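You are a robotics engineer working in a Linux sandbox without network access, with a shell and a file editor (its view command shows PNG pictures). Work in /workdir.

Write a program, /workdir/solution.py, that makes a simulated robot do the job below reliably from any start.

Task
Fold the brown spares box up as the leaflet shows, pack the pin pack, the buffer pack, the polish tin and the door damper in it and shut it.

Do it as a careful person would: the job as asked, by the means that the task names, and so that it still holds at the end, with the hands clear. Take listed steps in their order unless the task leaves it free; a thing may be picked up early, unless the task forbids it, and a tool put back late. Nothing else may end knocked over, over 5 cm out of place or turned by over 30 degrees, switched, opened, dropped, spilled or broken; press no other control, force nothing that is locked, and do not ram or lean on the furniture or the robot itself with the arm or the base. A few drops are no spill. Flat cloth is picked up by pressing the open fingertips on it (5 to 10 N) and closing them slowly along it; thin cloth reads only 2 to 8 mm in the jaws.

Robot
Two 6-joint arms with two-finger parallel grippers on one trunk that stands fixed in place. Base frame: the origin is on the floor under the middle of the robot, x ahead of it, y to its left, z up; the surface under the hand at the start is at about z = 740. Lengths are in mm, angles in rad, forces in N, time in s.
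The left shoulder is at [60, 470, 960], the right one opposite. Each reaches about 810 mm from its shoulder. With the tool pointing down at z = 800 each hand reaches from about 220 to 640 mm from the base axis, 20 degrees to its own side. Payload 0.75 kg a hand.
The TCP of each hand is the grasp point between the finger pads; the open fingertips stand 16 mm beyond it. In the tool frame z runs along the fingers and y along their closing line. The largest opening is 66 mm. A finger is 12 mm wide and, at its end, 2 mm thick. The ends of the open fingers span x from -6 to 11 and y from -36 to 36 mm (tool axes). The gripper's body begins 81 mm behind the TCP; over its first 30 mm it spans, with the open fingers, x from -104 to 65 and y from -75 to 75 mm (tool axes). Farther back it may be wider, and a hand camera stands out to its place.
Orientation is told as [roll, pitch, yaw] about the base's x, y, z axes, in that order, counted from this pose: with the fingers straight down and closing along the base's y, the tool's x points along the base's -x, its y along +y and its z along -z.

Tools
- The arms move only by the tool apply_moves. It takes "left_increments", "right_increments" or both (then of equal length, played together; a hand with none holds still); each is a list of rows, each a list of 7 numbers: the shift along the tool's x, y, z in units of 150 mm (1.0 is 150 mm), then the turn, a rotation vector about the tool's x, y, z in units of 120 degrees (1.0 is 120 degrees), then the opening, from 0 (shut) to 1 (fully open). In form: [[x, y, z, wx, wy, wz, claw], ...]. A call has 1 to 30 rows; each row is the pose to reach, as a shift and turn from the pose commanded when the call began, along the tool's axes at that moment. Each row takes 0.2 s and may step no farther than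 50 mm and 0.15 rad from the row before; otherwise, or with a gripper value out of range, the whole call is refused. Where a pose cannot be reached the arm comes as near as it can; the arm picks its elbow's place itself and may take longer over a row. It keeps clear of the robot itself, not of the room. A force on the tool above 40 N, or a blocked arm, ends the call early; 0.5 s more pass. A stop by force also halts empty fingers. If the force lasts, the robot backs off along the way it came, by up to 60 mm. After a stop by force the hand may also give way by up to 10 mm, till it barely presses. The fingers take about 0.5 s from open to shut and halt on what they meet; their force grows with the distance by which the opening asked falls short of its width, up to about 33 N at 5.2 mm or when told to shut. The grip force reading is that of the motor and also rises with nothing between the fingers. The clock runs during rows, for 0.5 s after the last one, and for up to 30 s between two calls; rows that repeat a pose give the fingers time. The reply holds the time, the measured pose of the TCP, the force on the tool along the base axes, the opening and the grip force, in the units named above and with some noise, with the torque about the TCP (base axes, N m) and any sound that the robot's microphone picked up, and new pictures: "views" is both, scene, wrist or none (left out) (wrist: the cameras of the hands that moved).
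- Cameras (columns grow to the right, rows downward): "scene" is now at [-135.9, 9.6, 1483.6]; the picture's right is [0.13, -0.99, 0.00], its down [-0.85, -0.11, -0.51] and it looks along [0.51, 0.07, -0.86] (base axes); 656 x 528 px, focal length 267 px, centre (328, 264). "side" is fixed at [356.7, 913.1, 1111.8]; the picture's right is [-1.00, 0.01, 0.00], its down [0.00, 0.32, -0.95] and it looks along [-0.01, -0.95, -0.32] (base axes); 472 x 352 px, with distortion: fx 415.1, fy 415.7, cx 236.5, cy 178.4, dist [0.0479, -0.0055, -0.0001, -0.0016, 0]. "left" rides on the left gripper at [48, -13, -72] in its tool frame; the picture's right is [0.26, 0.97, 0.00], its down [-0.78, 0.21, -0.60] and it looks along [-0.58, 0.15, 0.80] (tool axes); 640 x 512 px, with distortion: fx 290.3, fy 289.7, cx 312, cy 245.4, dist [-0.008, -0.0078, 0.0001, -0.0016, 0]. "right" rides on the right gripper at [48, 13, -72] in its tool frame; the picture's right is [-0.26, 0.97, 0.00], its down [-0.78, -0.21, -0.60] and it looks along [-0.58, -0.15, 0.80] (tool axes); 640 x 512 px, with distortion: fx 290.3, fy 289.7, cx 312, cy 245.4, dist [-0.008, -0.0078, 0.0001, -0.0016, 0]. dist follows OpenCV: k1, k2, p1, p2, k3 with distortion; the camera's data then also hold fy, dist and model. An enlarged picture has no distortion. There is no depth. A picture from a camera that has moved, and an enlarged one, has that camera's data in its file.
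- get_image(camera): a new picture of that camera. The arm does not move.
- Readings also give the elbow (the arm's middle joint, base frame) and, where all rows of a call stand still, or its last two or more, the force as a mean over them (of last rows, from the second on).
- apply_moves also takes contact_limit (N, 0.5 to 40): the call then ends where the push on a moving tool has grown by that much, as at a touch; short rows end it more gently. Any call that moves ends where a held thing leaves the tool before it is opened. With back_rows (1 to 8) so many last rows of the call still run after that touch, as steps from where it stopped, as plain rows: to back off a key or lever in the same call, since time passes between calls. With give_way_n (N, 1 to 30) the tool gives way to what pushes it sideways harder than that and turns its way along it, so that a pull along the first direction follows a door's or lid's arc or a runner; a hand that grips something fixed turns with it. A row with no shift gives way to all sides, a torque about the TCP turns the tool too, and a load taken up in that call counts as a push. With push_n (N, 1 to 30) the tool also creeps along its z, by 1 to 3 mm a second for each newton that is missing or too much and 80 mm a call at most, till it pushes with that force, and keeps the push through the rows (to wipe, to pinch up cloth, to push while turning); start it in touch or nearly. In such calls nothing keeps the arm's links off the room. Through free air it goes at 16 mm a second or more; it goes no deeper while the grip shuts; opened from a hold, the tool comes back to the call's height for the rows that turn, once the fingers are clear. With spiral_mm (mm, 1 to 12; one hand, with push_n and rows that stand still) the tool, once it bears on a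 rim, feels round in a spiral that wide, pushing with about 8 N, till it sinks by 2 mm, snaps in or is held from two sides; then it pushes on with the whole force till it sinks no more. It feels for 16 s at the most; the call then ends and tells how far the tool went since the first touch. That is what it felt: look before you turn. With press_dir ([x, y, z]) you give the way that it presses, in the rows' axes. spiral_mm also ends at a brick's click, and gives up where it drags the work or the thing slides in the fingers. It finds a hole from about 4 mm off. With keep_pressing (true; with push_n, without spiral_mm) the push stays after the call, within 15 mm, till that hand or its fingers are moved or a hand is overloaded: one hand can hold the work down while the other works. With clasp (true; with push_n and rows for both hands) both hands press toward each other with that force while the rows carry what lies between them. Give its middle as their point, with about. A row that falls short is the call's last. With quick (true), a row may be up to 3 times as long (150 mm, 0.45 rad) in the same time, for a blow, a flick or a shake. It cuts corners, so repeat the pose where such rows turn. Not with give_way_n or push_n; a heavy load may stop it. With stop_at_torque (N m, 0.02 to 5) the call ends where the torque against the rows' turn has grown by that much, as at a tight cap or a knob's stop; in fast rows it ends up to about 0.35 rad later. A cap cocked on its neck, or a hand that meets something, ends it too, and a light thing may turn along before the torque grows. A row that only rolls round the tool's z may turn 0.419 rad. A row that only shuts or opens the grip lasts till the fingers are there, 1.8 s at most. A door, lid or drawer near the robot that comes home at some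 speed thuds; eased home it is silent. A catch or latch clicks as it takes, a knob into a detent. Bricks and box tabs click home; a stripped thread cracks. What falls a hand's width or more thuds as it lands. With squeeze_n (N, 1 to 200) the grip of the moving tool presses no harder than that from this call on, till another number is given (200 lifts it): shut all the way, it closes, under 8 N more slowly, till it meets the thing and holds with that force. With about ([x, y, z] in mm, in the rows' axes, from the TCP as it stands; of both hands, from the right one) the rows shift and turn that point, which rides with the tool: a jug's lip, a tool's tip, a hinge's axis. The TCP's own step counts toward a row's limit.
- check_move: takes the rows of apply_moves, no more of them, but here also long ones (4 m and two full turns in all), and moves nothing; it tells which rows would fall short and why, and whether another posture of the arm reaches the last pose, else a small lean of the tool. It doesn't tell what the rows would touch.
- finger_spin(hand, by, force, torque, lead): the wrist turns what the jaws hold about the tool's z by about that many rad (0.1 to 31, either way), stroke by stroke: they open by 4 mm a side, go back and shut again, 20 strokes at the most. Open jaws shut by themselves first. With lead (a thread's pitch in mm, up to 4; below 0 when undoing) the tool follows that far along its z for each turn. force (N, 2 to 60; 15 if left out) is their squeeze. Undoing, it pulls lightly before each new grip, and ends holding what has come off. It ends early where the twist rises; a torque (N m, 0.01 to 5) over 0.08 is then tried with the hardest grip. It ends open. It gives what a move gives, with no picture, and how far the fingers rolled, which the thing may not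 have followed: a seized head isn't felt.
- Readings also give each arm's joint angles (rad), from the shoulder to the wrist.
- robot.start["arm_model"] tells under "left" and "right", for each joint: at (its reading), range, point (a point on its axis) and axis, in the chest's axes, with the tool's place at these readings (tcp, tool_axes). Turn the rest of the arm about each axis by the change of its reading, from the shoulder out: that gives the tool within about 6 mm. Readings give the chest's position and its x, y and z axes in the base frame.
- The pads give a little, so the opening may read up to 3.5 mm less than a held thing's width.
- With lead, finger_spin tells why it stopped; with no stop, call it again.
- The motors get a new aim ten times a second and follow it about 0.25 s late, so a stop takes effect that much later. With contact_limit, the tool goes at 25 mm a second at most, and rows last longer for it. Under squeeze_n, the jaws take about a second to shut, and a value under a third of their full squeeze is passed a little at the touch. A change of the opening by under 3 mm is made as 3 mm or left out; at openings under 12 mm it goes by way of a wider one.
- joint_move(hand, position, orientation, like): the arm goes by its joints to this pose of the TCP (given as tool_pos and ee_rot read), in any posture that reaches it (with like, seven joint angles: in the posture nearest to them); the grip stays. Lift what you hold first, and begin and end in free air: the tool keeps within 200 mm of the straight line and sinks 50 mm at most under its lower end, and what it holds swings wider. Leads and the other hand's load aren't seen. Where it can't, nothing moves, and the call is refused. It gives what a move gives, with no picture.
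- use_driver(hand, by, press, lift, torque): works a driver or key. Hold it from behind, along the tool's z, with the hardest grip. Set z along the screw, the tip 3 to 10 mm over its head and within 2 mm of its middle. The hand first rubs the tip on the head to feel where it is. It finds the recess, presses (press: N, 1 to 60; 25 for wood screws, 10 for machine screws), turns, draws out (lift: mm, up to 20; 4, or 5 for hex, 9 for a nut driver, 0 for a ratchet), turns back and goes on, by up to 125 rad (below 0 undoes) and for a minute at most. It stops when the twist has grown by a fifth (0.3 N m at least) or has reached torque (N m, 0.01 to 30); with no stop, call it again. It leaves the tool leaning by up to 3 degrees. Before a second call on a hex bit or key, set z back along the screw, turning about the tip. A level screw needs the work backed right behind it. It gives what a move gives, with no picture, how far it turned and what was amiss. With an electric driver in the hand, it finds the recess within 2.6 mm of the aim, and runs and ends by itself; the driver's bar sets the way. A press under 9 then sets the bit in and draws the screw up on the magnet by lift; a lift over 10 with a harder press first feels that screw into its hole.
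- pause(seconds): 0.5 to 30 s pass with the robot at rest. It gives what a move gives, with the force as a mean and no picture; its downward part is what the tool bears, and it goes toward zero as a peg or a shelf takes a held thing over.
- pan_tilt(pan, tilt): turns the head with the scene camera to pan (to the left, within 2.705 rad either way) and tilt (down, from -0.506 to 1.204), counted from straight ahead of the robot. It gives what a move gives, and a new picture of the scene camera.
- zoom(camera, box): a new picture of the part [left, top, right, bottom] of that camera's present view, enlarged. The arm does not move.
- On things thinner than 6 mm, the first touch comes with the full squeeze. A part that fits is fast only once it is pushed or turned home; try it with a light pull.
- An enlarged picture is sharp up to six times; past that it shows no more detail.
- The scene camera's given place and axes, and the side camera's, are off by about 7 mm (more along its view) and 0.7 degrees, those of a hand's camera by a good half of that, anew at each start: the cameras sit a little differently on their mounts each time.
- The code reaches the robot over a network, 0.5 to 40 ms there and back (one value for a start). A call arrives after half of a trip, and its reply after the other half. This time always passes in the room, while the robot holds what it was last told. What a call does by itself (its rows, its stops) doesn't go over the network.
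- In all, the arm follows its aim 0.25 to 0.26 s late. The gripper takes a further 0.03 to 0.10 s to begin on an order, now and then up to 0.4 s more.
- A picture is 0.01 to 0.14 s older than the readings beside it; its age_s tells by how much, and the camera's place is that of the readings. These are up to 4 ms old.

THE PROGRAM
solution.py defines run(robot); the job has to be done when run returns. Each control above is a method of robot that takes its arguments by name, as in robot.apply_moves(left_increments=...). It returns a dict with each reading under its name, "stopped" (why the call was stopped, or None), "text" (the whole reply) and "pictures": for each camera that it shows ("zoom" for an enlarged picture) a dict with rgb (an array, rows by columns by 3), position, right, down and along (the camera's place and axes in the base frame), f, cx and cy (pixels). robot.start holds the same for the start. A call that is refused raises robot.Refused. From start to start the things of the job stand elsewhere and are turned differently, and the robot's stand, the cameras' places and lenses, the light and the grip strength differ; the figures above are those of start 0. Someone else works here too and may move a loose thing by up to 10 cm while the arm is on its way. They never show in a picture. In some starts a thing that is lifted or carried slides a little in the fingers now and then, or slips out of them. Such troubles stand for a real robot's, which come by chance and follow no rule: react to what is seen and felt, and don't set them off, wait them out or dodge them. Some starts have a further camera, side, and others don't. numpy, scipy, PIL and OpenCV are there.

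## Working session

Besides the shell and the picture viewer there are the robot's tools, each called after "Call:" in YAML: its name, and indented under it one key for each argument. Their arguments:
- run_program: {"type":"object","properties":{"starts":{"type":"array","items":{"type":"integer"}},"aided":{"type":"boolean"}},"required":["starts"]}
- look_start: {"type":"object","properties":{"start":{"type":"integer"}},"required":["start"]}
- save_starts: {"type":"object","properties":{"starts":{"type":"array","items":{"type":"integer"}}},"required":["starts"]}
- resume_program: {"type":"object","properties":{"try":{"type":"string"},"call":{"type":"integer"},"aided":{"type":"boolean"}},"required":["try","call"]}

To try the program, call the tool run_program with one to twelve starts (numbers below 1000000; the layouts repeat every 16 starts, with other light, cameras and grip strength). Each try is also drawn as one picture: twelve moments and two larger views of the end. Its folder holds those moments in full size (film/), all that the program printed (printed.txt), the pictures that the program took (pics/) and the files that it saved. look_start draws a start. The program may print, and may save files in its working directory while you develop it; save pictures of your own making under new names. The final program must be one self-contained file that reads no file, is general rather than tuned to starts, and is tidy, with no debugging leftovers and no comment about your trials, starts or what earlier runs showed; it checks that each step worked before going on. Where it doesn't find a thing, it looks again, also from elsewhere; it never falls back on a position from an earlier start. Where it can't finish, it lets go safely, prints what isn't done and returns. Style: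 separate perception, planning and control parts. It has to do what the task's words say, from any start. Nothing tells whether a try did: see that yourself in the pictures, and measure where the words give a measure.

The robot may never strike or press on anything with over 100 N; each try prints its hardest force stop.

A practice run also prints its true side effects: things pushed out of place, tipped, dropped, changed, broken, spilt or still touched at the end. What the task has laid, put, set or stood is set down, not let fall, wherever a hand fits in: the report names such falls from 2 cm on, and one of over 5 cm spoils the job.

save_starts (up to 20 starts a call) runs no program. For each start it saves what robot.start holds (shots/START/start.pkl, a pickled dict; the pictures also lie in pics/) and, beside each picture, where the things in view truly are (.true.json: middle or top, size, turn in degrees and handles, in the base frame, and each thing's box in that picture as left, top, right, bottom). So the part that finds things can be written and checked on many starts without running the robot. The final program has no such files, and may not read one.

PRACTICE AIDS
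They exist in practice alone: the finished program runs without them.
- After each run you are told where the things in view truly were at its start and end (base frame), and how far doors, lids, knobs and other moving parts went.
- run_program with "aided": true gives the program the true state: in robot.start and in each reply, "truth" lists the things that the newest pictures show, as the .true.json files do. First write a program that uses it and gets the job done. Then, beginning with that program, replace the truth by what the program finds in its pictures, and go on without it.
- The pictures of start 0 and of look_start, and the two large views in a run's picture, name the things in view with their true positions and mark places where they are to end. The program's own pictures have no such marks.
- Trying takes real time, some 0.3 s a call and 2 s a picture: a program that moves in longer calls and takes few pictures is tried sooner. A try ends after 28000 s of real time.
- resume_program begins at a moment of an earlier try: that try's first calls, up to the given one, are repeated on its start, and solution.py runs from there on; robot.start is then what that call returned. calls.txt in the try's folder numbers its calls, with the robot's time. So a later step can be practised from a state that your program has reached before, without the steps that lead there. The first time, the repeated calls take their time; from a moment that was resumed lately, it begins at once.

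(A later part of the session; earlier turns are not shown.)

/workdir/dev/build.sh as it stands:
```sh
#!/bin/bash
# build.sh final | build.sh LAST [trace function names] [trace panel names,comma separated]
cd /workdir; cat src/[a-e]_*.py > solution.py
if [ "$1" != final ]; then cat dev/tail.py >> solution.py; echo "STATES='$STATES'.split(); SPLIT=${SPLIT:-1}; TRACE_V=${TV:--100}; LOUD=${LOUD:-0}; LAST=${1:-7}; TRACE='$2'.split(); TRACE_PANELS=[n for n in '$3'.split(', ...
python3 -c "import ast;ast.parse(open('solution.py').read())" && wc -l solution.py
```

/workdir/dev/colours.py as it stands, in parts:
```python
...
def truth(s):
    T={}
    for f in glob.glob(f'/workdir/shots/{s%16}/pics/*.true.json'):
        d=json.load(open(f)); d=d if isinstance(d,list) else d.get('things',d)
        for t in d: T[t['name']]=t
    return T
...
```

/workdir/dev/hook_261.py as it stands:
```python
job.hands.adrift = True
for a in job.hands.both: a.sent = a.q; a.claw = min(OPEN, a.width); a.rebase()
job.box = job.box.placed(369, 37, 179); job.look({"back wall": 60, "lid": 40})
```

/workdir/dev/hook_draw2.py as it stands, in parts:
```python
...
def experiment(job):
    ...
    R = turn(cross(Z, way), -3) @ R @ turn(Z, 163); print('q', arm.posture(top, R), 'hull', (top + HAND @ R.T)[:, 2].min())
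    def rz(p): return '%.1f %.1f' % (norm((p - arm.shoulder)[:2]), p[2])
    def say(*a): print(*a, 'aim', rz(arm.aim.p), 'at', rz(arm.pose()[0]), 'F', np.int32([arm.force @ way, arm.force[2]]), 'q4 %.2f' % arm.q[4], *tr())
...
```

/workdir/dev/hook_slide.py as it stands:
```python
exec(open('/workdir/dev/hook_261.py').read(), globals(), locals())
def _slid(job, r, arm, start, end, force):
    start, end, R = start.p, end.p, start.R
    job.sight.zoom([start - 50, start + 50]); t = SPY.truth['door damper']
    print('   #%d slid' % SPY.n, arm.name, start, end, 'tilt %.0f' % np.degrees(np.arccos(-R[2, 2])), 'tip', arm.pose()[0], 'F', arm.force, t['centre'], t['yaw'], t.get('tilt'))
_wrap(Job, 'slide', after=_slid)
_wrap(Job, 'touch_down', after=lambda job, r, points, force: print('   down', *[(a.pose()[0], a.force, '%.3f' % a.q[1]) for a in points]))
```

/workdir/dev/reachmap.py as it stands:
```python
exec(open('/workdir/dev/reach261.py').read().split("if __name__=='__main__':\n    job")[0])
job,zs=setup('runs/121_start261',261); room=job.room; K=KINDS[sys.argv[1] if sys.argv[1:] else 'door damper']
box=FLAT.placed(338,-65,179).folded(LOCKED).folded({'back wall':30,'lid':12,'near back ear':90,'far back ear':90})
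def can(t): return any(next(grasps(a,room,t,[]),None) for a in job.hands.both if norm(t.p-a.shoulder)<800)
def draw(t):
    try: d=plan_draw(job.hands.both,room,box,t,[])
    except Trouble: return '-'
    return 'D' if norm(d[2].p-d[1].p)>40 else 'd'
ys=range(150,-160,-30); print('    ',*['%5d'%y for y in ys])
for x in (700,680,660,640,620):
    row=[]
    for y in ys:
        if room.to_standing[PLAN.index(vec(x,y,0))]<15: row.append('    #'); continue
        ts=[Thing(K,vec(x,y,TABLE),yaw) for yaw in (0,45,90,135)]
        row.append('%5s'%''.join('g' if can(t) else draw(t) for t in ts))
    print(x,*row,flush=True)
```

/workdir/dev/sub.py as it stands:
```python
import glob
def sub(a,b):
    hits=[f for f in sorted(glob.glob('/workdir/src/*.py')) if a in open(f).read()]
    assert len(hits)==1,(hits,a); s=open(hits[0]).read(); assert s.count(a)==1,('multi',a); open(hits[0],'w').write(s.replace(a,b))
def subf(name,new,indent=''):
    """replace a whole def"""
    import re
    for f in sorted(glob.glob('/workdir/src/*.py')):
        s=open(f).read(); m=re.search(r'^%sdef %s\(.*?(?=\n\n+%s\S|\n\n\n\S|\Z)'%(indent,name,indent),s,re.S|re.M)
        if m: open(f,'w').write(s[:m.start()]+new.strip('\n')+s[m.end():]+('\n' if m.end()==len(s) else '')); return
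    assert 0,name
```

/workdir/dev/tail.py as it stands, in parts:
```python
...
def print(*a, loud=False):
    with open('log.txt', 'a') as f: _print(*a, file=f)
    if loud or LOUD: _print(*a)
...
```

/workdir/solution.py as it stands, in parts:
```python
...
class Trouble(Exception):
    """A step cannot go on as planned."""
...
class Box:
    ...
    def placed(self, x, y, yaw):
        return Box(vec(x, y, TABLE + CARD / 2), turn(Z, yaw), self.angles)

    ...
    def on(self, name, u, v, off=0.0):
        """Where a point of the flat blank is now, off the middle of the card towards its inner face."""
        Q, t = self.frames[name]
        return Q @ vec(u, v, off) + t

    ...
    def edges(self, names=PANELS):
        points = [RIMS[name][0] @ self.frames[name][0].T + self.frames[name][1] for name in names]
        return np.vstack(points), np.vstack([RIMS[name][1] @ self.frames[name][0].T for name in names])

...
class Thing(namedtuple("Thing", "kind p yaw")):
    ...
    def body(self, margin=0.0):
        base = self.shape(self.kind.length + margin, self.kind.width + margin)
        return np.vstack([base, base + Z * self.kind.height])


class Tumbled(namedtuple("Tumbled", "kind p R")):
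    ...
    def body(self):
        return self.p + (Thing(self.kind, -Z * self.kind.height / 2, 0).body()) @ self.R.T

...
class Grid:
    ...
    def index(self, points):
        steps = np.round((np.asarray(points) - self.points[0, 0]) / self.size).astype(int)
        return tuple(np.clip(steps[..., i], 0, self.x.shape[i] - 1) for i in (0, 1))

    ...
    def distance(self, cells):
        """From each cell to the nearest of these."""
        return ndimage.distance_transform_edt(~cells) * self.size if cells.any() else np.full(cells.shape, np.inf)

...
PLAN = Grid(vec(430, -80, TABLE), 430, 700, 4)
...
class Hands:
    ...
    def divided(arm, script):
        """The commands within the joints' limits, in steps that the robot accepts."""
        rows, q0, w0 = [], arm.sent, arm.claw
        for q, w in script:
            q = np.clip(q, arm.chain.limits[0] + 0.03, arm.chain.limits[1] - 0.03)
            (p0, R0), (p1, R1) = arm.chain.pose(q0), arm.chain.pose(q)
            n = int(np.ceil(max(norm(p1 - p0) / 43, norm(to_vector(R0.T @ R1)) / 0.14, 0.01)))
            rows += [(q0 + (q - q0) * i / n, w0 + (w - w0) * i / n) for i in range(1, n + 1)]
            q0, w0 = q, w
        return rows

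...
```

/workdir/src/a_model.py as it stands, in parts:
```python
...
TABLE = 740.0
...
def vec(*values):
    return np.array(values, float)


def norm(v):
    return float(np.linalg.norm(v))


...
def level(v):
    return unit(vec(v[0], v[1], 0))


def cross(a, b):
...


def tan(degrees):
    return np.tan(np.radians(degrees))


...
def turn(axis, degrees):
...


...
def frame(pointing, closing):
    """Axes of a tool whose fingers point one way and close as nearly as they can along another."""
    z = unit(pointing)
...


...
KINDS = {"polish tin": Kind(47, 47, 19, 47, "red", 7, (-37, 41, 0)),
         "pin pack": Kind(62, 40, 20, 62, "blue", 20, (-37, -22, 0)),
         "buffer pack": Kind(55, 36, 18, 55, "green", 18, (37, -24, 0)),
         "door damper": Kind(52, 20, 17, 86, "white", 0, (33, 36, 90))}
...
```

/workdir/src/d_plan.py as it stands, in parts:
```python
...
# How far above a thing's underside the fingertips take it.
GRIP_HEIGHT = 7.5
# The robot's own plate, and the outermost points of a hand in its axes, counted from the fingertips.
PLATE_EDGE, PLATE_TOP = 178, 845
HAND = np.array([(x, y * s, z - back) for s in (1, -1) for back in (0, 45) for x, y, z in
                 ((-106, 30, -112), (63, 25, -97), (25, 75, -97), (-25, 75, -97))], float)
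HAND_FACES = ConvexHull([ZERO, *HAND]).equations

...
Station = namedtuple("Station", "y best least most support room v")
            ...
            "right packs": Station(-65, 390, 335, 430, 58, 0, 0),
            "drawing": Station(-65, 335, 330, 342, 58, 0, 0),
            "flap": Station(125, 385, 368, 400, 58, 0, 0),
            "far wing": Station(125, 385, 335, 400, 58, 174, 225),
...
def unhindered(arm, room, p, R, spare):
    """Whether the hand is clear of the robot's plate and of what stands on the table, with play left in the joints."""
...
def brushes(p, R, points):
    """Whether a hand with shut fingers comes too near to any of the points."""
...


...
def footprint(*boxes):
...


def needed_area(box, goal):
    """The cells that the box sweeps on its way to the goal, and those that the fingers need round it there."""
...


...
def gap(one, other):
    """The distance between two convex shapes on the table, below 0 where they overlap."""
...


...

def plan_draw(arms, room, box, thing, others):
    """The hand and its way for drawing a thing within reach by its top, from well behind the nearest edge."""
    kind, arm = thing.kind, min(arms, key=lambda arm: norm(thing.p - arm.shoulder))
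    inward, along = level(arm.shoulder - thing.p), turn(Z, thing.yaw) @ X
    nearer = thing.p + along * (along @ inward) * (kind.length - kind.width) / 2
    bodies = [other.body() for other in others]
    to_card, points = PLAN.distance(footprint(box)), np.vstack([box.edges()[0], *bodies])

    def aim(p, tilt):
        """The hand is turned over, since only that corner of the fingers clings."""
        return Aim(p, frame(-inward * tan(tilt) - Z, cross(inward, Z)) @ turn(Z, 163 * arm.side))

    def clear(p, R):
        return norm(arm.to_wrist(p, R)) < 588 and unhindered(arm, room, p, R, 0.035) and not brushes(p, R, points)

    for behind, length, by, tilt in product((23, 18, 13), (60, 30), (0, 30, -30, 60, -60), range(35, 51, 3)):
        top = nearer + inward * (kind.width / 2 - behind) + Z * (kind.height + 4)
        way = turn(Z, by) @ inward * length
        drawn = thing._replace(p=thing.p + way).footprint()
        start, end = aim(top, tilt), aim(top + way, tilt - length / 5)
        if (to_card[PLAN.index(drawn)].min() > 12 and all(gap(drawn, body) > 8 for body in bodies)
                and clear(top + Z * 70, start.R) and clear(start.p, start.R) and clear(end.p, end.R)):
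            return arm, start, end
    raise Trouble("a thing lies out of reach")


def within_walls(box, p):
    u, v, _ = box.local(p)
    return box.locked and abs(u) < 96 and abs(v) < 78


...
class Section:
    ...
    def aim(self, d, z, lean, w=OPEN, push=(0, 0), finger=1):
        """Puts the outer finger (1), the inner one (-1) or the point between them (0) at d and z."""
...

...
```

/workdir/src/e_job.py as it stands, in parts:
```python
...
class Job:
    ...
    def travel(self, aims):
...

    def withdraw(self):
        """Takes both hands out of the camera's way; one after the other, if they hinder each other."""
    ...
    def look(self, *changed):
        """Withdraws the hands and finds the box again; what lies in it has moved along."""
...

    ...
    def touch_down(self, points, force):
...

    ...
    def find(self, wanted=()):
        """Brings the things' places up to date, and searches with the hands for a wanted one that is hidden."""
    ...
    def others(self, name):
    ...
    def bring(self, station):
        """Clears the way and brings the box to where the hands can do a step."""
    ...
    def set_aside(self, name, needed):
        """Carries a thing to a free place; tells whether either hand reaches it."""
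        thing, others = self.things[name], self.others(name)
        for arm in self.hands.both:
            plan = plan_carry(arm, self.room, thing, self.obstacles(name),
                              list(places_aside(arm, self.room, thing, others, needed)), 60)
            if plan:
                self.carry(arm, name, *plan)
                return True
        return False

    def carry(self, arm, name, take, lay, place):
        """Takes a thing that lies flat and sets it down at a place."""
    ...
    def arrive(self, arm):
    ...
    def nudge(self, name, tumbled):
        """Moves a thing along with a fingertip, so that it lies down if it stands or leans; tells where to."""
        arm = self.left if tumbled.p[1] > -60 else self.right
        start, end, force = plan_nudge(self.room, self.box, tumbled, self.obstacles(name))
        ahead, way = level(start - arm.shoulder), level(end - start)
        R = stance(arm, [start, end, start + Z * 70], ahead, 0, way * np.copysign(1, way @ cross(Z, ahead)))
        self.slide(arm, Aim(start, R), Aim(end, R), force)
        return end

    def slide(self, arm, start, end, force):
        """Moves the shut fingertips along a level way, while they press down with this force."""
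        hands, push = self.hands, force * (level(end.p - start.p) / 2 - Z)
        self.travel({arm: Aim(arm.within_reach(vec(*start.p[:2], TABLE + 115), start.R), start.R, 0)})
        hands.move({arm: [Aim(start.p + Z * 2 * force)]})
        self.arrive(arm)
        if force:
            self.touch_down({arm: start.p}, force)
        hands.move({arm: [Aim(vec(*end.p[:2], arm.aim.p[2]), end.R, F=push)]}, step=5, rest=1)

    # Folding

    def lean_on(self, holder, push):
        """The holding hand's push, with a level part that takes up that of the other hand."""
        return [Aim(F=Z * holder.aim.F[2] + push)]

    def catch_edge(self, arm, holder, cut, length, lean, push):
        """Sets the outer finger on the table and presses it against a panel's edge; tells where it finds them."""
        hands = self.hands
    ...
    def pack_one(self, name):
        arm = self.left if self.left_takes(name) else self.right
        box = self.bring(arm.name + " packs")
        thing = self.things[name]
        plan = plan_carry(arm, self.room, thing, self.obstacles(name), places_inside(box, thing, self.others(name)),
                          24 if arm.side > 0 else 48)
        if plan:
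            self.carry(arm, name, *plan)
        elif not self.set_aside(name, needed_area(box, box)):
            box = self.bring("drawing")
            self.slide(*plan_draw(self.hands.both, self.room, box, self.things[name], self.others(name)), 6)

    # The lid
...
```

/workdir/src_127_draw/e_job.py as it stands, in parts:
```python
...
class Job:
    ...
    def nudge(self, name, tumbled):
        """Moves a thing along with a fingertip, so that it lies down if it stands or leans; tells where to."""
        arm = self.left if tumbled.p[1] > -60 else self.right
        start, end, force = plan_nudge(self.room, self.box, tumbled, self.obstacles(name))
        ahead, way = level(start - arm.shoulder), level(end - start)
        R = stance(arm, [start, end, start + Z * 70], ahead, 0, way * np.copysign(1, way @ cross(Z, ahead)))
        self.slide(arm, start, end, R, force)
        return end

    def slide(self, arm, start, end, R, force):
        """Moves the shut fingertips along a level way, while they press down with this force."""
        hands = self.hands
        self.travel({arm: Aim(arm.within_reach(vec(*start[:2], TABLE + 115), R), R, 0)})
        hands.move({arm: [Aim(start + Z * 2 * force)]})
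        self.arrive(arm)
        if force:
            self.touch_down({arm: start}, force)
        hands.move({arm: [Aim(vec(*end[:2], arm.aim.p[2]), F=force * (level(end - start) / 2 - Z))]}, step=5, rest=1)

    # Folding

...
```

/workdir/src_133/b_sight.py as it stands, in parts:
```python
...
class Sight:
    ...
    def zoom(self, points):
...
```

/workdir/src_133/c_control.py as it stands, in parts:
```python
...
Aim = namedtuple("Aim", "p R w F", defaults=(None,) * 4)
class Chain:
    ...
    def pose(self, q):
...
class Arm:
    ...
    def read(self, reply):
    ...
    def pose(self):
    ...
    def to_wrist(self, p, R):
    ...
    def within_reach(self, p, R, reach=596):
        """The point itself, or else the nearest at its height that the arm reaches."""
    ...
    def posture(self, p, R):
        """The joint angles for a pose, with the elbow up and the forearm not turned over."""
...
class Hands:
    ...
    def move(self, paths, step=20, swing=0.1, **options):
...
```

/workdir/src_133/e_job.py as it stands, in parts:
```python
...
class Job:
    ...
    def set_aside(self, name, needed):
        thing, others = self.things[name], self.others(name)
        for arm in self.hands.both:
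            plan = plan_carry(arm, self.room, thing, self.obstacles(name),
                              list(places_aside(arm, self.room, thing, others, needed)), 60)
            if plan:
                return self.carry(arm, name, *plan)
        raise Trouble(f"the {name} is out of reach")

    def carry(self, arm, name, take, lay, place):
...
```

```bash
cd /workdir && cat > dev/hook_draw3.py <<'E'
exec(open('/workdir/dev/hook_261.py').read(), globals(), locals())
def experiment(job):
    H = job.hands; n = 'door damper'; job.bring('drawing')
    for step, force, share in ((1, 6, 0.5), (1, 9, 0.3), (2, 9, 0.3)):
        job.look(); job.find(KINDS); thing = job.things[n]; others = job.others(n)
        def tr():
            job.sight.zoom([thing.p - 50, thing.p + 50]); t = SPY.truth[n]; return t['centre'], t['yaw'], t.get('tilt')
        arm, start, end = plan_draw(H.both, job.room, job.box, thing, others); way = level(end.p - start.p)
        def rz(p): return '%.1f %.1f' % (norm((p - arm.shoulder)[:2]), p[2])
        def say(*a): print(*a, 'aim', rz(arm.aim.p), 'at', rz(arm.pose()[0]), 'F', np.int32([arm.force @ way, arm.force[2]]), 'tilt %.0f' % np.degrees(np.arccos(-arm.pose()[1][2, 2])), *tr())
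        job.travel({arm: Aim(arm.within_reach(vec(*start.p[:2], TABLE + 115), start.R), start.R, 0)})
        H.move({arm: [Aim(start.p + Z * 12)]}); job.arrive(arm); say('above', step, force)
        job.touch_down({arm: start.p}, force); say('down')
        for k in range(2):
            H.move({arm: [Aim(arm.aim.p + way * 10, turn(cross(Z, way), -2) @ arm.aim.R, F=force * (way * share - Z))]}, step=step, rest=1); say('drag')
    job.withdraw(); print(*tr())
experiment(job)
E
STATES="261_750.5" HOOK="$(cat dev/hook_draw3.py)" dev/build.sh 4
```

```text
2373 solution.py
```

Call:
resume_program:
  try: "121_start261"
  call: 452
  aided: true

```text
start 261: the program ran to its end; ended at 911 s after 86 calls; force stops 0; side effects: none; picture: runs/139_start261/film.png
truly, at the start (base frame, mm): brown spares box middle [416.0, -169.0, 741.0], turned -162.0 degrees; pin pack middle [567.0, 215.0, 750.0], turned -64.0 degrees; brown spares box inside top [416.0, -171.0, 743.0], turned -162.0 degrees; buffer pack middle [430.0, 109.0, 749.0], turned -111.0 degrees; polish tin middle [561.0, 129.0, 749.0], turned -4.0 degrees; door damper middle [598.0, 33.0, 748.0], turned -105.0 degrees; brown spares box front wall middle [383.0, -67.0, 741.0], turned to -0.0 degrees (shut 90.0, open 0.0); brown spares box right front ear middle [267.0, -104.0, 741.0], turned to -0.0 degrees (shut 90.0, open 0.0); brown spares box wall top middle [374.0, -39.0, 741.0], turned to -0.0 degrees (shut 90.0, open 0.0); brown spares box inner wall middle [366.0, -12.0, 741.0], turned to -0.0 degrees (shut 90.0, open 0.0); brown spares box right side middle [299.0, -206.0, 741.0], turned to 0.0 degrees (shut 90.0, open 0.0); brown spares box left front ear middle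 [499.0, -30.0, 741.0], turned to -0.0 degrees (shut 90.0, open 0.0); brown spares box left side middle [532.0, -132.0, 741.0], turned to 0.0 degrees (shut 90.0, open 0.0); brown spares box back wall middle [448.0, -271.0, 741.0], turned to -0.0 degrees (shut 90.0, open 0.0); brown spares box right back ear middle [332.0, -308.0, 741.0], turned to 0.0 degrees (shut 90.0, open 0.0); brown spares box left back ear middle [564.0, -234.0, 741.0], turned to 0.0 degrees (shut 90.0, open 0.0)
truly, at the end (base frame, mm): brown spares box middle [337.0, -67.0, 741.0], turned 180.0 degrees; pin pack middle [567.0, 215.0, 750.0], turned -64.0 degrees; brown spares box inside top [337.0, -69.0, 743.0], turned 180.0 degrees; buffer pack middle [431.0, 213.0, 749.0], turned -35.0 degrees; polish tin middle [375.0, -108.0, 752.0], turned -63.0 degrees; door damper middle [668.0, 32.0, 748.0], turned -108.0 degrees; brown spares box lid flap middle [337.0, -323.0, 882.0], turned to 1.4 degrees (shut 90.0, open 0.0); brown spares box lid middle [337.0, -250.0, 818.0], turned to 11.3 degrees (shut 90.0, open 0.0); brown spares box right lid wing middle [225.0, -253.0, 820.0], turned to 0.1 degrees (shut 90.0, open 0.0); brown spares box left lid wing middle [449.0, -253.0, 820.0], turned to 0.1 degrees (shut 90.0, open 0.0); brown spares box back wall middle [337.0, -171.0, 754.0], turned to 30.0 degrees (shut 90.0, open 0.0); brown spares box right back ear middle [269.0, -145.0, 767.0], turned to 90.5 degrees (shut 90.0, open 0.0); brown spares box left back ear middle [405.0, -144.0, 767.0], turned to 92.0 degrees (shut 90.0, open 0.0)
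truly, parts that move: brown spares box front wall turns from 90 (shut) to 0 (open) degrees: -0 at the start, -0 to 89.8 on the way, 89.5 at the end; brown spares box right front ear turns from 90 (shut) to 0 (open) degrees: -0 at the start, -0 to -0 on the way, -0 at the end; brown spares box wall top turns from 90 (shut) to 0 (open) degrees: -0 at the start, -0 to 83.8 on the way, 83.2 at the end; brown spares box inner wall turns from 90 (shut) to 0 (open) degrees: -0 at the start, -0 to 96.7 on the way, 95.9 at the end; brown spares box right side turns from 90 (shut) to 0 (open) degrees: 0 at the start, 0 to 90 on the way, 90 at the end; brown spares box left front ear turns from 90 (shut) to 0 (open) degrees: -0 at the start, -0 to -0 on the way, -0 at the end; brown spares box left side turns from 90 (shut) to 0 (open) degrees: 0 at the start, 0 to 90 on the way, 90 at the end; brown spares box back wall turns from 90 (shut) to 0 (open) degrees: -0 at the start, -0 to 30.4 on the way, 30 at the end
END call 500 t 911 BW 30 li 11 nbe 90 fbe 92 | pol(-39,45,12) pin(-235,-275,10) buf(-99,-274,9) doo(-333,-90,8)
```

```bash
cd /workdir && cut -c1-260 runs/139_start261/log.txt
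```

```text
   #422 see (366,40,180) err(-2,3,1) BW 29 li 13 nbe 93 fbe 91
   #423 tow (366,40,180)->(335,-65)
above 1 6 aim 739.1 773.0 at 738.9 772.0 F [-7 -3] tilt 50 [657.0, 35.0, 748.0] -108.0 0
down aim 740.0 760.5 at 740.0 760.5 F [1 8] tilt 50 [657.0, 35.0, 748.0] -108.0 0
drag aim 730.0 760.5 at 728.8 759.8 F [-7  3] tilt 48 [657.0, 35.0, 748.0] -108.0 0
drag aim 720.0 760.5 at 712.9 743.6 F [-10  -1] tilt 44 [659.0, 34.0, 748.0] -109.0 0
above 1 9 aim 741.3 773.0 at 742.1 773.3 F [-10  -2] tilt 50 [659.0, 34.0, 748.0] -109.0 0
down aim 742.6 759.5 at 742.6 759.5 F [4 7] tilt 50 [659.0, 34.0, 748.0] -109.0 0
drag aim 732.6 759.5 at 731.3 759.0 F [-4  7] tilt 47 [659.0, 34.0, 748.0] -109.0 0
drag aim 722.6 759.5 at 715.3 743.4 F [-12   1] tilt 44 [667.0, 32.0, 748.0] -107.0 0
above 2 9 aim 738.7 773.0 at 737.4 771.8 F [-10  -3] tilt 50 [667.0, 32.0, 748.0] -107.0 0
down aim 738.4 759.6 at 738.4 759.6 F [5 8] tilt 50 [667.0, 32.0, 748.0] -107.0 0
drag aim 728.4 759.6 at 720.0 744.8 F [-1 -1] tilt 46 [668.0, 32.0, 748.0] -108.0 0
drag aim 718.4 759.6 at 711.5 743.3 F [-10   1] tilt 44 [668.0, 32.0, 748.0] -108.0 0
[668.0, 32.0, 748.0] -108.0 0
END call 500 t 911 BW 30 li 11 nbe 90 fbe 92 | pol(-39,45,12) pin(-235,-275,10) buf(-99,-274,9) doo(-333,-90,8)
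```

```bash
cd /workdir && cat > dev/hook_draw3.py <<'E'
exec(open('/workdir/dev/hook_261.py').read(), globals(), locals())
def experiment(job):
    H = job.hands; n = 'door damper'; job.bring('drawing'); arm = job.left
    for step, force, tilt, roll in ((3, 6, 43, 0), (3, 6, 43, 163), (3, 6, 38, 0), (3, 6, 38, 163)):
        job.look(); job.find(KINDS); thing = job.things[n]
        def tr():
            job.sight.zoom([thing.p - 50, thing.p + 50]); t = SPY.truth[n]; return t['centre'], t['yaw'], t.get('tilt')
        way = level(arm.shoulder - thing.p); R = frame(-way * tan(tilt) - Z, cross(way, Z)) @ turn(Z, roll)
        top = next((p for more in range(13, -4, -1) if norm(arm.to_wrist(p := thing.p + Z * 21 - way * more, R)) < 592 and arm.posture(p, R)[1] < 1.195), None)
        if top is None: print('no reach'); continue
        def rz(p): return '%.1f %.1f' % (norm((p - arm.shoulder)[:2]), p[2])
        def say(*a): print(*a, 'aim', rz(arm.aim.p), 'at', rz(arm.pose()[0]), 'F', np.int32([arm.force @ way, arm.force[2]]), 'tilt %.0f' % np.degrees(np.arccos(-arm.pose()[1][2, 2])), *tr())
        job.travel({arm: Aim(arm.within_reach(vec(*top[:2], TABLE + 115), R), R, 0)})
        H.move({arm: [Aim(top + Z * 12)]}); job.arrive(arm); say('above', tilt, roll, 'est', rz(thing.p))
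        job.touch_down({arm: top}, force); say('down')
        for k in range(2):
            H.move({arm: [Aim(arm.aim.p + way * 7, F=force * (way * 0.4 - Z))]}, step=step, rest=1); say('drag')
    job.withdraw(); print(*tr())
experiment(job)
E
STATES="261_750.5" HOOK="$(cat dev/hook_draw3.py)" dev/build.sh 4
```

```text
2375 solution.py
```

Call:
resume_program:
  try: "121_start261"
  call: 452
  aided: true

```text
start 261: the program ran to its end; ended at 907 s after 100 calls; force stops 0; side effects: none; picture: runs/140_start261/film.png
truly, at the start (base frame, mm): brown spares box middle [416.0, -169.0, 741.0], turned -162.0 degrees; pin pack middle [567.0, 215.0, 750.0], turned -64.0 degrees; brown spares box inside top [416.0, -171.0, 743.0], turned -162.0 degrees; buffer pack middle [430.0, 109.0, 749.0], turned -111.0 degrees; polish tin middle [561.0, 129.0, 749.0], turned -4.0 degrees; door damper middle [598.0, 33.0, 748.0], turned -105.0 degrees; brown spares box front wall middle [383.0, -67.0, 741.0], turned to -0.0 degrees (shut 90.0, open 0.0); brown spares box right front ear middle [267.0, -104.0, 741.0], turned to -0.0 degrees (shut 90.0, open 0.0); brown spares box wall top middle [374.0, -39.0, 741.0], turned to -0.0 degrees (shut 90.0, open 0.0); brown spares box inner wall middle [366.0, -12.0, 741.0], turned to -0.0 degrees (shut 90.0, open 0.0); brown spares box right side middle [299.0, -206.0, 741.0], turned to 0.0 degrees (shut 90.0, open 0.0); brown spares box left front ear middle [499.0, -30.0, 741.0], turned to -0.0 degrees (shut 90.0, open 0.0); brown spares box left side middle [532.0, -132.0, 741.0], turned to 0.0 degrees (shut 90.0, open 0.0); brown spares box back wall middle [448.0, -271.0, 741.0], turned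 to -0.0 degrees (shut 90.0, open 0.0); brown spares box right back ear middle [332.0, -308.0, 741.0], turned to 0.0 degrees (shut 90.0, open 0.0); brown spares box left back ear middle [564.0, -234.0, 741.0], turned to 0.0 degrees (shut 90.0, open 0.0)
truly, at the end (base frame, mm): brown spares box middle [336.0, -67.0, 741.0], turned 180.0 degrees; pin pack middle [567.0, 215.0, 750.0], turned -64.0 degrees; brown spares box inside top [336.0, -69.0, 743.0], turned 180.0 degrees; buffer pack middle [431.0, 213.0, 749.0], turned -35.0 degrees; polish tin middle [373.0, -109.0, 752.0], turned -63.0 degrees; door damper middle [619.0, 63.0, 748.0], turned -107.0 degrees; brown spares box lid flap middle [334.0, -324.0, 882.0], turned to 1.4 degrees (shut 90.0, open 0.0); brown spares box lid middle [335.0, -251.0, 817.0], turned to 11.2 degrees (shut 90.0, open 0.0); brown spares box right lid wing middle [223.0, -252.0, 819.0], turned to 0.1 degrees (shut 90.0, open 0.0); brown spares box left lid wing middle [447.0, -254.0, 819.0], turned to 0.1 degrees (shut 90.0, open 0.0); brown spares box back wall middle [335.0, -171.0, 754.0], turned to 29.9 degrees (shut 90.0, open 0.0); brown spares box right back ear middle [268.0, -145.0, 767.0], turned to 90.5 degrees (shut 90.0, open 0.0); brown spares box left back ear middle [404.0, -145.0, 767.0], turned to 91.9 degrees (shut 90.0, open 0.0)
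truly, parts that move: brown spares box front wall turns from 90 (shut) to 0 (open) degrees: -0 at the start, -0 to 90 on the way, 89.5 at the end; brown spares box right front ear turns from 90 (shut) to 0 (open) degrees: -0 at the start, -0 to -0 on the way, -0 at the end; brown spares box wall top turns from 90 (shut) to 0 (open) degrees: -0 at the start, -0 to 83.8 on the way, 83.2 at the end; brown spares box inner wall turns from 90 (shut) to 0 (open) degrees: -0 at the start, -0 to 96.7 on the way, 96 at the end; brown spares box right side turns from 90 (shut) to 0 (open) degrees: 0 at the start, 0 to 90 on the way, 90 at the end; brown spares box left front ear turns from 90 (shut) to 0 (open) degrees: -0 at the start, -0 to -0 on the way, -0 at the end; brown spares box left side turns from 90 (shut) to 0 (open) degrees: 0 at the start, 0 to 90 on the way, 90 at the end; brown spares box back wall turns from 90 (shut) to 0 (open) degrees: -0 at the start, -0 to 30.4 on the way, 29.9 at the end
END call 514 t 907 BW 30 li 11 nbe 90 fbe 92 | pol(-39,45,12) pin(-235,-277,10) buf(-99,-276,9) doo(-286,-124,8)
```

```bash
cd /workdir && cut -c1-260 runs/140_start261/log.txt
```

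```text
   #422 see (366,40,180) err(-2,3,1) BW 29 li 13 nbe 93 fbe 91
   #423 tow (366,40,180)->(335,-65)
above 43 0 est 727.3 740.0 aim 730.3 773.0 at 729.3 773.4 F [-9 -2] tilt 43 [657.0, 35.0, 748.0] -108.0 0
down aim 732.2 761.2 at 732.2 761.2 F [5 6] tilt 43 [657.0, 35.0, 749.0] -108.0 0
drag aim 725.2 761.2 at 725.7 761.8 F [-5  3] tilt 43 [652.0, 39.0, 749.0] -108.0 2
drag aim 718.2 761.2 at 718.6 761.7 F [-7  3] tilt 43 [648.0, 41.0, 752.0] -108.0 23
above 43 163 est 719.6 740.0 aim 732.6 773.0 at 732.1 772.0 F [ 1 -2] tilt 43 [651.0, 41.0, 748.0] -107.0 0
down aim 731.6 759.7 at 731.6 759.7 F [5 4] tilt 43 [652.0, 40.0, 748.0] -107.0 0
drag aim 724.6 759.7 at 724.8 760.5 F [-3  4] tilt 43 [646.0, 44.0, 748.0] -107.0 0
drag aim 717.6 759.7 at 717.3 759.9 F [-10   2] tilt 43 [640.0, 48.0, 748.0] -107.0 0
above 38 0 est 706.5 740.0 aim 719.5 773.0 at 720.9 773.3 F [-6 -2] tilt 38 [640.0, 48.0, 748.0] -107.0 0
down aim 720.5 760.9 at 720.5 760.9 F [-1  3] tilt 38 [641.0, 47.0, 748.0] -107.0 0
drag aim 713.5 760.9 at 713.1 761.4 F [-10   2] tilt 38 [636.0, 51.0, 748.0] -107.0 0
drag aim 706.5 760.9 at 706.6 761.3 F [-10   3] tilt 38 [631.0, 55.0, 748.0] -107.0 0
above 38 163 est 694.6 740.0 aim 707.6 773.0 at 709.1 775.0 F [ 1 -1] tilt 38 [631.0, 56.0, 748.0] -107.0 0
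down aim 708.7 758.9 at 708.7 758.9 F [1 6] tilt 38 [631.0, 55.0, 748.0] -107.0 0
drag aim 701.7 758.9 at 701.5 759.4 F [-10   4] tilt 38 [625.0, 59.0, 748.0] -107.0 0
drag aim 694.7 758.9 at 694.1 758.6 F [-10   4] tilt 38 [619.0, 63.0, 748.0] -107.0 0
[619.0, 63.0, 748.0] -107.0 0
END call 514 t 907 BW 30 li 11 nbe 90 fbe 92 | pol(-39,45,12) pin(-235,-277,10) buf(-99,-276,9) doo(-286,-124,8)
```

```bash
cd /workdir && python3 - <<'E'
s=open('src/d_plan.py').read()
a=s.index('def plan_draw'); b=s.index('def within_walls')
s=s[:a]+'''def plan_draw(arms, room, box, thing, others):
    """The hand, its way and its axes for drawing a thing within reach by its top."""
    kind, arm = thing.kind, min(arms, key=lambda arm: norm(thing.p - arm.shoulder))
    inward, along = level(arm.shoulder - thing.p), turn(Z, thing.yaw) @ X
    nearer = thing.p + along * (along @ inward) * (kind.length - kind.width) / 2
    bodies = [other.body() for other in others]
    to_card, points = PLAN.distance(footprint(box)), np.vstack([box.edges()[0], *bodies])
    for (behind, length), by, tilt in product(DRAWS, (0, 30, -30, 60, -60), range(31, CLINGING_TILT + 1, 4)):
        top = nearer + inward * (kind.width / 2 - behind) + Z * (kind.height + 4)
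        way, R = turn(Z, by) @ inward * length, frame(-inward * tan(tilt) - Z, cross(inward, Z))
        drawn = thing._replace(p=thing.p + way).footprint()
        if to_card[PLAN.index(drawn)].min() < 12 or any(gap(drawn, body) < 8 for body in bodies):
            continue
        if all(norm(arm.to_wrist(p, R)) < 594 and unhindered(arm, room, p, R, 0.03) and not brushes(p, R, points)
               for p in (top + Z * 14, top, top + way)):
            return arm, top, top + way, R
    raise Trouble("a thing lies out of reach")


'''+s[b:]
s=s.replace('''GRIP_HEIGHT = 7.5
''','''GRIP_HEIGHT = 7.5
# The greatest tilt at which a fingertip takes along what it presses on.
CLINGING_TILT = 43
# How far behind a thing's edge a fingertip is set, and how far it may draw the thing from there without rolling it.
DRAWS = ((23, 50), (23, 25), (19, 25), (15, 12), (12, 10), (9, 10))
''')
s=s.replace('''            "drawing": Station(-65, 335, 330, 342, 58, 0, 0),
''','')
open('src/d_plan.py','w').write(s)
s=open('src/e_job.py').read()
a=s.index('        self.slide(arm, Aim(start, R), Aim(end, R), force)'); b=s.index('    # Folding')
s=s[:a]+'''        self.slide(arm, start, end, R, force)
        return end

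    def slide(self, arm, start, end, R, force):
        """Moves the shut fingertips along a level way, while they press down with this force."""
        hands, push = self.hands, force * (level(end - start) / 2 - Z)
        self.travel({arm: Aim(arm.within_reach(vec(*start[:2], TABLE + 115), R), R, 0)})
        hands.move({arm: [Aim(start + Z * 2 * force)]})
        self.arrive(arm)
        if force:
            self.touch_down({arm: start}, force)
        hands.move({arm: [Aim(vec(*end[:2], arm.aim.p[2]), F=push)]}, step=4, rest=1)

'''+s[b:]
s=s.replace('''        elif not self.set_aside(name, needed_area(box, box)):
            box = self.bring("drawing")
            self.slide(*plan_draw(self.hands.both, self.room, box, self.things[name], self.others(name)), 6)
''','''        else:
            self.set_aside(name, needed_area(box, box))
''')
s=s.replace('''        """Carries a thing to a free place; tells whether either hand reaches it."""
''','''        """Carries a thing to a free place or, if neither hand can take it, draws it nearer."""
''')
s=s.replace('''                self.carry(arm, name, *plan)
                return True
        return False
''','''                return self.carry(arm, name, *plan)
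        return self.slide(*plan_draw(self.hands.both, self.room, self.box, thing, others), 6)
''')
open('src/e_job.py','w').write(s)
s=open('dev/reachmap.py').read().replace("norm(d[2].p-d[1].p)>40 else 'd'","norm(d[2]-d[1])>40 else 'd' if norm(d[2]-d[1])>20 else 's'").replace("FLAT.placed(338,-65,179)","FLAT.placed(*map(int,sys.argv[2:4]),179)"); open('dev/reachmap.py','w').write(s)
s=open('dev/hook_slide.py').read().replace("start, end, force):\n    start, end, R = start.p, end.p, start.R","start, end, R, force):"); open('dev/hook_slide.py','w').write(s)
E
dev/build.sh final; awk 'length>120' solution.py; python3 dev/reachmap.py 'door damper' 369 37;  python3 dev/reachmap.py 'door damper' 395 -65; python3 dev/reachmap.py 'polish tin' 369 37; STATES="261_750.5" HOOK="$(cat dev/hook_slide.py)" dev/build.sh 5
```

```text
2221 solution.py
       150   120    90    60    30     0   -30   -60   -90  -120  -150
700  gggg  DssD  ---s     #     #     #     #     #     #     #     #
680  gggg  gggg  DssD  ---s     #     #     #     #     #     #     #
660  gggg  gggg  gggg  DsdD  ---s  ----  -s--  DDds  gggg  gggg  gggg
640  gggg  gggg  gggg  gggg  DssD  ---s  DDss  gggg  gggg  gggg  gggg
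620  gggg  gggg  gggg  gggg  gggg  dssD  gggg  gggg  gggg  gggg  gggg
       150   120    90    60    30     0   -30   -60   -90  -120  -150
700  gggg  DssD  ---s     #     #     #     #     #     #     #     #
680  gggg  gggg  DssD  ---s     #     #     #     #     #     #     #
660  gggg  gggg  gggg  DsdD  ---s  ----  -s--  DDds  gggg  gggg  gggg
640  gggg  gggg  gggg  gggg  DssD  ---s  DDss  gggg  gggg  gggg  gggg
620  gggg  gggg  gggg  gggg  gggg  dssD  gggg  gggg  gggg  gggg  gggg
       150   120    90    60    30     0   -30   -60   -90  -120  -150
700  DDDD  DDDD  ssss     #     #     #     #     #     #     #     #
680  gggg  DDDD  DDDD  ssss     #     #     #     #     #     #     #
660  gggg  gggg  DDDD  DDDD  ssss  ----  ssss  DDDD  DDDD  gggg  gggg
640  gggg  gggg  gggg  DDDD  DDDD  ----  DDDD  DDDD  gggg  gggg  gggg
620  gggg  gggg  gggg  gggg  DDDD  DDDD  DDDD  gggg  gggg  gggg  gggg
2356 solution.py
```

Call:
resume_program:
  try: "121_start261"
  call: 452
  aided: true

```text
start 261: the program ran to its end; ended at 1063 s after 168 calls; force stops 0; side effects: none; picture: runs/141_start261/film.png
truly, at the start (base frame, mm): brown spares box middle [416.0, -169.0, 741.0], turned -162.0 degrees; pin pack middle [567.0, 215.0, 750.0], turned -64.0 degrees; brown spares box inside top [416.0, -171.0, 743.0], turned -162.0 degrees; buffer pack middle [430.0, 109.0, 749.0], turned -111.0 degrees; polish tin middle [561.0, 129.0, 749.0], turned -4.0 degrees; door damper middle [598.0, 33.0, 748.0], turned -105.0 degrees; brown spares box front wall middle [383.0, -67.0, 741.0], turned to -0.0 degrees (shut 90.0, open 0.0); brown spares box right front ear middle [267.0, -104.0, 741.0], turned to -0.0 degrees (shut 90.0, open 0.0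); brown spares box wall top middle [374.0, -39.0, 741.0], turned to -0.0 degrees (shut 90.0, open 0.0); brown spares box inner wall middle [366.0, -12.0, 741.0], turned to -0.0 degrees (shut 90.0, open 0.0); brown spares box right side middle [299.0, -206.0, 741.0], turned to 0.0 degrees (shut 90.0, open 0.0); brown spares box left front ear middle [499.0, -30.0, 741.0], turned to -0.0 degrees (shut 90.0, open 0.0); brown spares box left side middle [532.0, -132.0, 741.0], turned to 0.0 degrees (shut 90.0, open 0.0); brown spares box back wall middle [448.0, -271.0, 741.0], turned to -0.0 degrees (shut 90.0, open 0.0); brown spares box right back ear middle [332.0, -308.0, 741.0], turned to 0.0 degrees (shut 90.0, open 0.0); brown spares box left back ear middle [564.0, -234.0, 741.0], turned to 0.0 degrees (shut 90.0, open 0.0)
truly, at the end (base frame, mm): brown spares box middle [369.0, 37.0, 741.0], turned 179.0 degrees; pin pack middle [404.0, 60.0, 753.0], turned -91.0 degrees; brown spares box inside top [369.0, 35.0, 743.0], turned 179.0 degrees; buffer pack middle [332.0, 61.0, 752.0], turned -91.0 degrees; polish tin middle [406.0, -5.0, 752.0], turned -64.0 degrees; door damper middle [663.0, 31.0, 748.0], turned -109.0 degrees; brown spares box lid flap middle [365.0, -218.0, 884.0], turned to 1.4 degrees (shut 90.0, open 0.0); brown spares box lid middle [366.0, -146.0, 818.0], turned to 11.5 degrees (shut 90.0, open 0.0); brown spares box right lid wing middle [255.0, -147.0, 821.0], turned to 0.1 degrees (shut 90.0, open 0.0); brown spares box left lid wing middle [478.0, -150.0, 821.0], turned to 0.1 degrees (shut 90.0, open 0.0); brown spares box wall top middle [370.0, 115.0, 793.0], turned to 83.8 degrees (shut 90.0, open 0.0); brown spares box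 front wall middle [370.0, 119.0, 767.0], turned to 89.5 degrees (shut 90.0, open 0.0); brown spares box inner wall middle [370.0, 111.0, 768.0], turned to 95.3 degrees (shut 90.0, open 0.0)
truly, parts that move: brown spares box front wall turns from 90 (shut) to 0 (open) degrees: -0 at the start, -0 to 89.5 on the way, 89.5 at the end; brown spares box right front ear turns from 90 (shut) to 0 (open) degrees: -0 at the start, -0 to -0 on the way, -0 at the end; brown spares box wall top turns from 90 (shut) to 0 (open) degrees: -0 at the start, -0 to 83.8 on the way, 83.8 at the end; brown spares box inner wall turns from 90 (shut) to 0 (open) degrees: -0 at the start, -0 to 95.3 on the way, 95.3 at the end; brown spares box right side turns from 90 (shut) to 0 (open) degrees: 0 at the start, 0 to 90 on the way, 90 at the end; brown spares box left front ear turns from 90 (shut) to 0 (open) degrees: -0 at the start, -0 to -0 on the way, -0 at the end; brown spares box left side turns from 90 (shut) to 0 (open) degrees: 0 at the start, 0 to 90 on the way, 90 at the end; brown spares box back wall turns from 90 (shut) to 0 (open) degrees: -0 at the start, -0 to 30.4 on the way, 30.4 at the end
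   #495 TROUBLE a thing lies out of reach @ set_aside:1656 plan_draw:1331
   #499 TROUBLE a thing lies out of reach @ set_aside:1656 plan_draw:1331
   #503 TROUBLE a thing lies out of reach @ set_aside:1656 plan_draw:1331
   #558 TROUBLE a thing lies out of reach @ set_aside:1656 plan_draw:1331
   #562 TROUBLE a thing lies out of reach @ set_aside:1656 plan_draw:1331
   #566 TROUBLE a thing lies out of reach @ set_aside:1656 plan_draw:1331
FAILED 5 a thing lies out of reach
```

```bash
cd /workdir && cut -c1-260 runs/141_start261/log.txt | head -60
```

```text
   #422 see (366,40,180) err(-2,3,1) BW 29 li 13 nbe 93 fbe 91
STEP 5 pack the things call 422 t 781
   down (array([658.3,  52.7, 761.7]), array([-4.1,  3.1,  8.9]), '1.178')
   #433 slid left [657.1  53.1 761. ] [648.9  58.9 761. ] tilt 43 tip [643.   63.4 745.1] F [ 8.3 -6.9 -1.6] [660.0, 33.0, 748.0] -108.0 0
   down (array([658.3,  53.8, 759.3]), array([-3.4,  2. ,  7.4]), '1.182')
   #452 slid left [656.7  53.4 761. ] [648.5  59.2 761. ] tilt 43 tip [643.6  61.3 745.2] F [ 7.9 -6.  -2.3] [661.0, 32.0, 748.0] -108.0 0
   down (array([659.6,  49.9, 761.2]), array([-0.2, -0.2,  3.8]), '1.199')
   #470 slid left [658.6  51.8 761. ] [650.5  57.6 761. ] tilt 43 tip [644.8  60.4 745.2] F [ 9.  -7.5 -1.8] [662.0, 32.0, 748.0] -108.0 0
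   down (array([660.1,  51.7, 759.1]), array([-3.9,  2.3,  5.2]), '1.201')
   #489 slid left [658.7  51.4 761. ] [650.5  57.2 761. ] tilt 43 tip [645.7  60.  745. ] F [ 9.5 -6.2 -0.2] [663.0, 31.0, 748.0] -109.0 0
   #495 TROUBLE a thing lies out of reach @ set_aside:1656 plan_draw:1331
   #499 TROUBLE a thing lies out of reach @ set_aside:1656 plan_draw:1331
   #503 TROUBLE a thing lies out of reach @ set_aside:1656 plan_draw:1331
   #507 carry l pin pack (562,220)->(403,62) tilt 0 roll 0
   #534 carry l buffer pack (426,217)->(329,64) tilt 0 roll 0
   #558 TROUBLE a thing lies out of reach @ set_aside:1656 plan_draw:1331
   #562 TROUBLE a thing lies out of reach @ set_aside:1656 plan_draw:1331
   #566 TROUBLE a thing lies out of reach @ set_aside:1656 plan_draw:1331
   #570 TROUBLE a thing lies out of reach @ set_aside:1656 plan_draw:1331
   #574 TROUBLE a thing lies out of reach @ set_aside:1656 plan_draw:1331
   #578 TROUBLE a thing lies out of reach @ set_aside:1656 plan_draw:1331
   #582 TROUBLE a thing lies out of reach @ set_aside:1656 plan_draw:1331
FAILED 5 a thing lies out of reach
```

```bash
cd /workdir && PYTHONPATH=dev python3 - <<'E'
from sub import *
sub('''# How far behind a thing's edge a fingertip is set, and how far it may draw the thing from there without rolling it.
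DRAWS = ((23, 50), (23, 25), (19, 25), (15, 12), (12, 10), (9, 10))
''','''# How far behind a thing's edge a fingertip is set, and how far it may draw the thing from there without rolling it.
DRAWS = ((23, 50), (23, 25), (21, 25), *((behind, 12) for behind in range(19, 10, -1)))
''')
sub("unhindered(arm, room, p, R, 0.03)","unhindered(arm, room, p, R, 0.015)")
sub("arm.chain.limits[0] + 0.03, arm.chain.limits[1] - 0.03","arm.chain.limits[0] + 0.03, arm.chain.limits[1] - 0.01")
E
dev/build.sh final; awk 'length>120' solution.py; time python3 dev/reachmap.py 'door damper' 369 37; STATES="261_750.5" HOOK="$(cat dev/hook_slide.py)" dev/build.sh 5
```

```text
2221 solution.py
       150   120    90    60    30     0   -30   -60   -90  -120  -150
700  gggg  DssD  ---s     #     #     #     #     #     #     #     #
680  gggg  gggg  DssD  s--s     #     #     #     #     #     #     #
660  gggg  gggg  gggg  DsdD  ---s  ----  -s--  DDds  gggg  gggg  gggg
640  gggg  gggg  gggg  gggg  DsdD  ---s  DDds  gggg  gggg  gggg  gggg
620  gggg  gggg  gggg  gggg  gggg  dssD  gggg  gggg  gggg  gggg  gggg
2356 solution.py
real	0m12.559s
user	0m12.635s
sys	0m0.076s
```

Call:
resume_program:
  try: "121_start261"
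  call: 452
  aided: true

```text
start 261: the program ran to its end; ended at 1017 s after 118 calls; force stops 0; side effects: none; picture: runs/142_start261/film.png
truly, at the start (base frame, mm): brown spares box middle [416.0, -169.0, 741.0], turned -162.0 degrees; pin pack middle [567.0, 215.0, 750.0], turned -64.0 degrees; brown spares box inside top [416.0, -171.0, 743.0], turned -162.0 degrees; buffer pack middle [430.0, 109.0, 749.0], turned -111.0 degrees; polish tin middle [561.0, 129.0, 749.0], turned -4.0 degrees; door damper middle [598.0, 33.0, 748.0], turned -105.0 degrees; brown spares box front wall middle [383.0, -67.0, 741.0], turned to -0.0 degrees (shut 90.0, open 0.0); brown spares box right front ear middle [267.0, -104.0, 741.0], turned to -0.0 degrees (shut 90.0, open 0.0); brown spares box wall top middle [374.0, -39.0, 741.0], turned to -0.0 degrees (shut 90.0, open 0.0); brown spares box inner wall middle [366.0, -12.0, 741.0], turned to -0.0 degrees (shut 90.0, open 0.0); brown spares box right side middle [299.0, -206.0, 741.0], turned to 0.0 degrees (shut 90.0, open 0.0); brown spares box left front ear middle [499.0, -30.0, 741.0], turned to -0.0 degrees (shut 90.0, open 0.0); brown spares box left side middle [532.0, -132.0, 741.0], turned to 0.0 degrees (shut 90.0, open 0.0); brown spares box back wall middle [448.0, -271.0, 741.0], turned to -0.0 degrees (shut 90.0, open 0.0); brown spares box right back ear middle [332.0, -308.0, 741.0], turned to 0.0 degrees (shut 90.0, open 0.0); brown spares box left back ear middle [564.0, -234.0, 741.0], turned to 0.0 degrees (shut 90.0, open 0.0)
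truly, at the end (base frame, mm): brown spares box middle [369.0, 37.0, 741.0], turned 179.0 degrees; pin pack middle [405.0, 58.0, 753.0], turned -90.0 degrees; brown spares box inside top [369.0, 35.0, 743.0], turned 179.0 degrees; buffer pack middle [327.0, 63.0, 752.0], turned -91.0 degrees; polish tin middle [406.0, -5.0, 752.0], turned -64.0 degrees; door damper middle [668.0, 29.0, 750.0], turned -116.0 degrees; brown spares box lid flap middle [365.0, -218.0, 884.0], turned to 1.4 degrees (shut 90.0, open 0.0); brown spares box lid middle [366.0, -146.0, 818.0], turned to 11.5 degrees (shut 90.0, open 0.0); brown spares box right lid wing middle [255.0, -147.0, 821.0], turned to 0.1 degrees (shut 90.0, open 0.0); brown spares box left lid wing middle [478.0, -150.0, 821.0], turned to 0.1 degrees (shut 90.0, open 0.0); brown spares box wall top middle [370.0, 115.0, 793.0], turned to 83.8 degrees (shut 90.0, open 0.0); brown spares box front wall middle [370.0, 119.0, 767.0], turned to 89.5 degrees (shut 90.0, open 0.0); brown spares box inner wall middle [370.0, 112.0, 768.0], turned to 95.3 degrees (shut 90.0, open 0.0)
truly, parts that move: brown spares box front wall turns from 90 (shut) to 0 (open) degrees: -0 at the start, -0 to 89.5 on the way, 89.5 at the end; brown spares box right front ear turns from 90 (shut) to 0 (open) degrees: -0 at the start, -0 to -0 on the way, -0 at the end; brown spares box wall top turns from 90 (shut) to 0 (open) degrees: -0 at the start, -0 to 83.8 on the way, 83.8 at the end; brown spares box inner wall turns from 90 (shut) to 0 (open) degrees: -0 at the start, -0 to 95.3 on the way, 95.3 at the end; brown spares box right side turns from 90 (shut) to 0 (open) degrees: 0 at the start, 0 to 90 on the way, 90 at the end;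 brown spares box left front ear turns from 90 (shut) to 0 (open) degrees: -0 at the start, -0 to -0 on the way, -0 at the end; brown spares box left side turns from 90 (shut) to 0 (open) degrees: 0 at the start, 0 to 90 on the way, 90 at the end; brown spares box back wall turns from 90 (shut) to 0 (open) degrees: -0 at the start, -0 to 30.4 on the way, 30.4 at the end
   #438 TROUBLE a thing lies out of reach @ set_aside:1656 plan_draw:1331
   #442 TROUBLE a thing lies out of reach @ set_aside:1656 plan_draw:1331
   #446 TROUBLE a thing lies out of reach @ set_aside:1656 plan_draw:1331
   #496 TROUBLE a thing lies out of reach @ set_aside:1656 plan_draw:1331
   #500 TROUBLE a thing lies out of reach @ set_aside:1656 plan_draw:1331
   #504 TROUBLE a thing lies out of reach @ set_aside:1656 plan_draw:1331
FAILED 5 a thing lies out of reach
```

```bash
cd /workdir && cut -c1-260 runs/142_start261/log.txt | head -40
```

```text
   #422 see (366,40,180) err(-2,3,1) BW 29 li 13 nbe 93 fbe 91
STEP 5 pack the things call 422 t 781
   down (array([660.7,  49.7, 761. ]), array([-0.8,  0.7,  7.3]), '1.204')
   #432 slid left [660.4  50.8 761. ] [650.6  57.7 761. ] tilt 43 tip [645.5  61.5 745.2] F [ 8.8 -7.9 -2.6] [668.0, 29.0, 750.0] -116.0 90
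   #438 TROUBLE a thing lies out of reach @ set_aside:1656 plan_draw:1331
   #442 TROUBLE a thing lies out of reach @ set_aside:1656 plan_draw:1331
   #446 TROUBLE a thing lies out of reach @ set_aside:1656 plan_draw:1331
   #450 carry l pin pack (562,220)->(403,62) tilt 0 roll 0
   #477 carry l buffer pack (426,217)->(329,64) tilt 0 roll 0
   #496 TROUBLE a thing lies out of reach @ set_aside:1656 plan_draw:1331
   #500 TROUBLE a thing lies out of reach @ set_aside:1656 plan_draw:1331
   #504 TROUBLE a thing lies out of reach @ set_aside:1656 plan_draw:1331
   #508 TROUBLE a thing lies out of reach @ set_aside:1656 plan_draw:1331
   #512 TROUBLE a thing lies out of reach @ set_aside:1656 plan_draw:1331
   #516 TROUBLE a thing lies out of reach @ set_aside:1656 plan_draw:1331
   #520 TROUBLE a thing lies out of reach @ set_aside:1656 plan_draw:1331
   #524 TROUBLE a thing lies out of reach @ set_aside:1656 plan_draw:1331
   #528 TROUBLE a thing lies out of reach @ set_aside:1656 plan_draw:1331
   #532 TROUBLE a thing lies out of reach @ set_aside:1656 plan_draw:1331
FAILED 5 a thing lies out of reach
```

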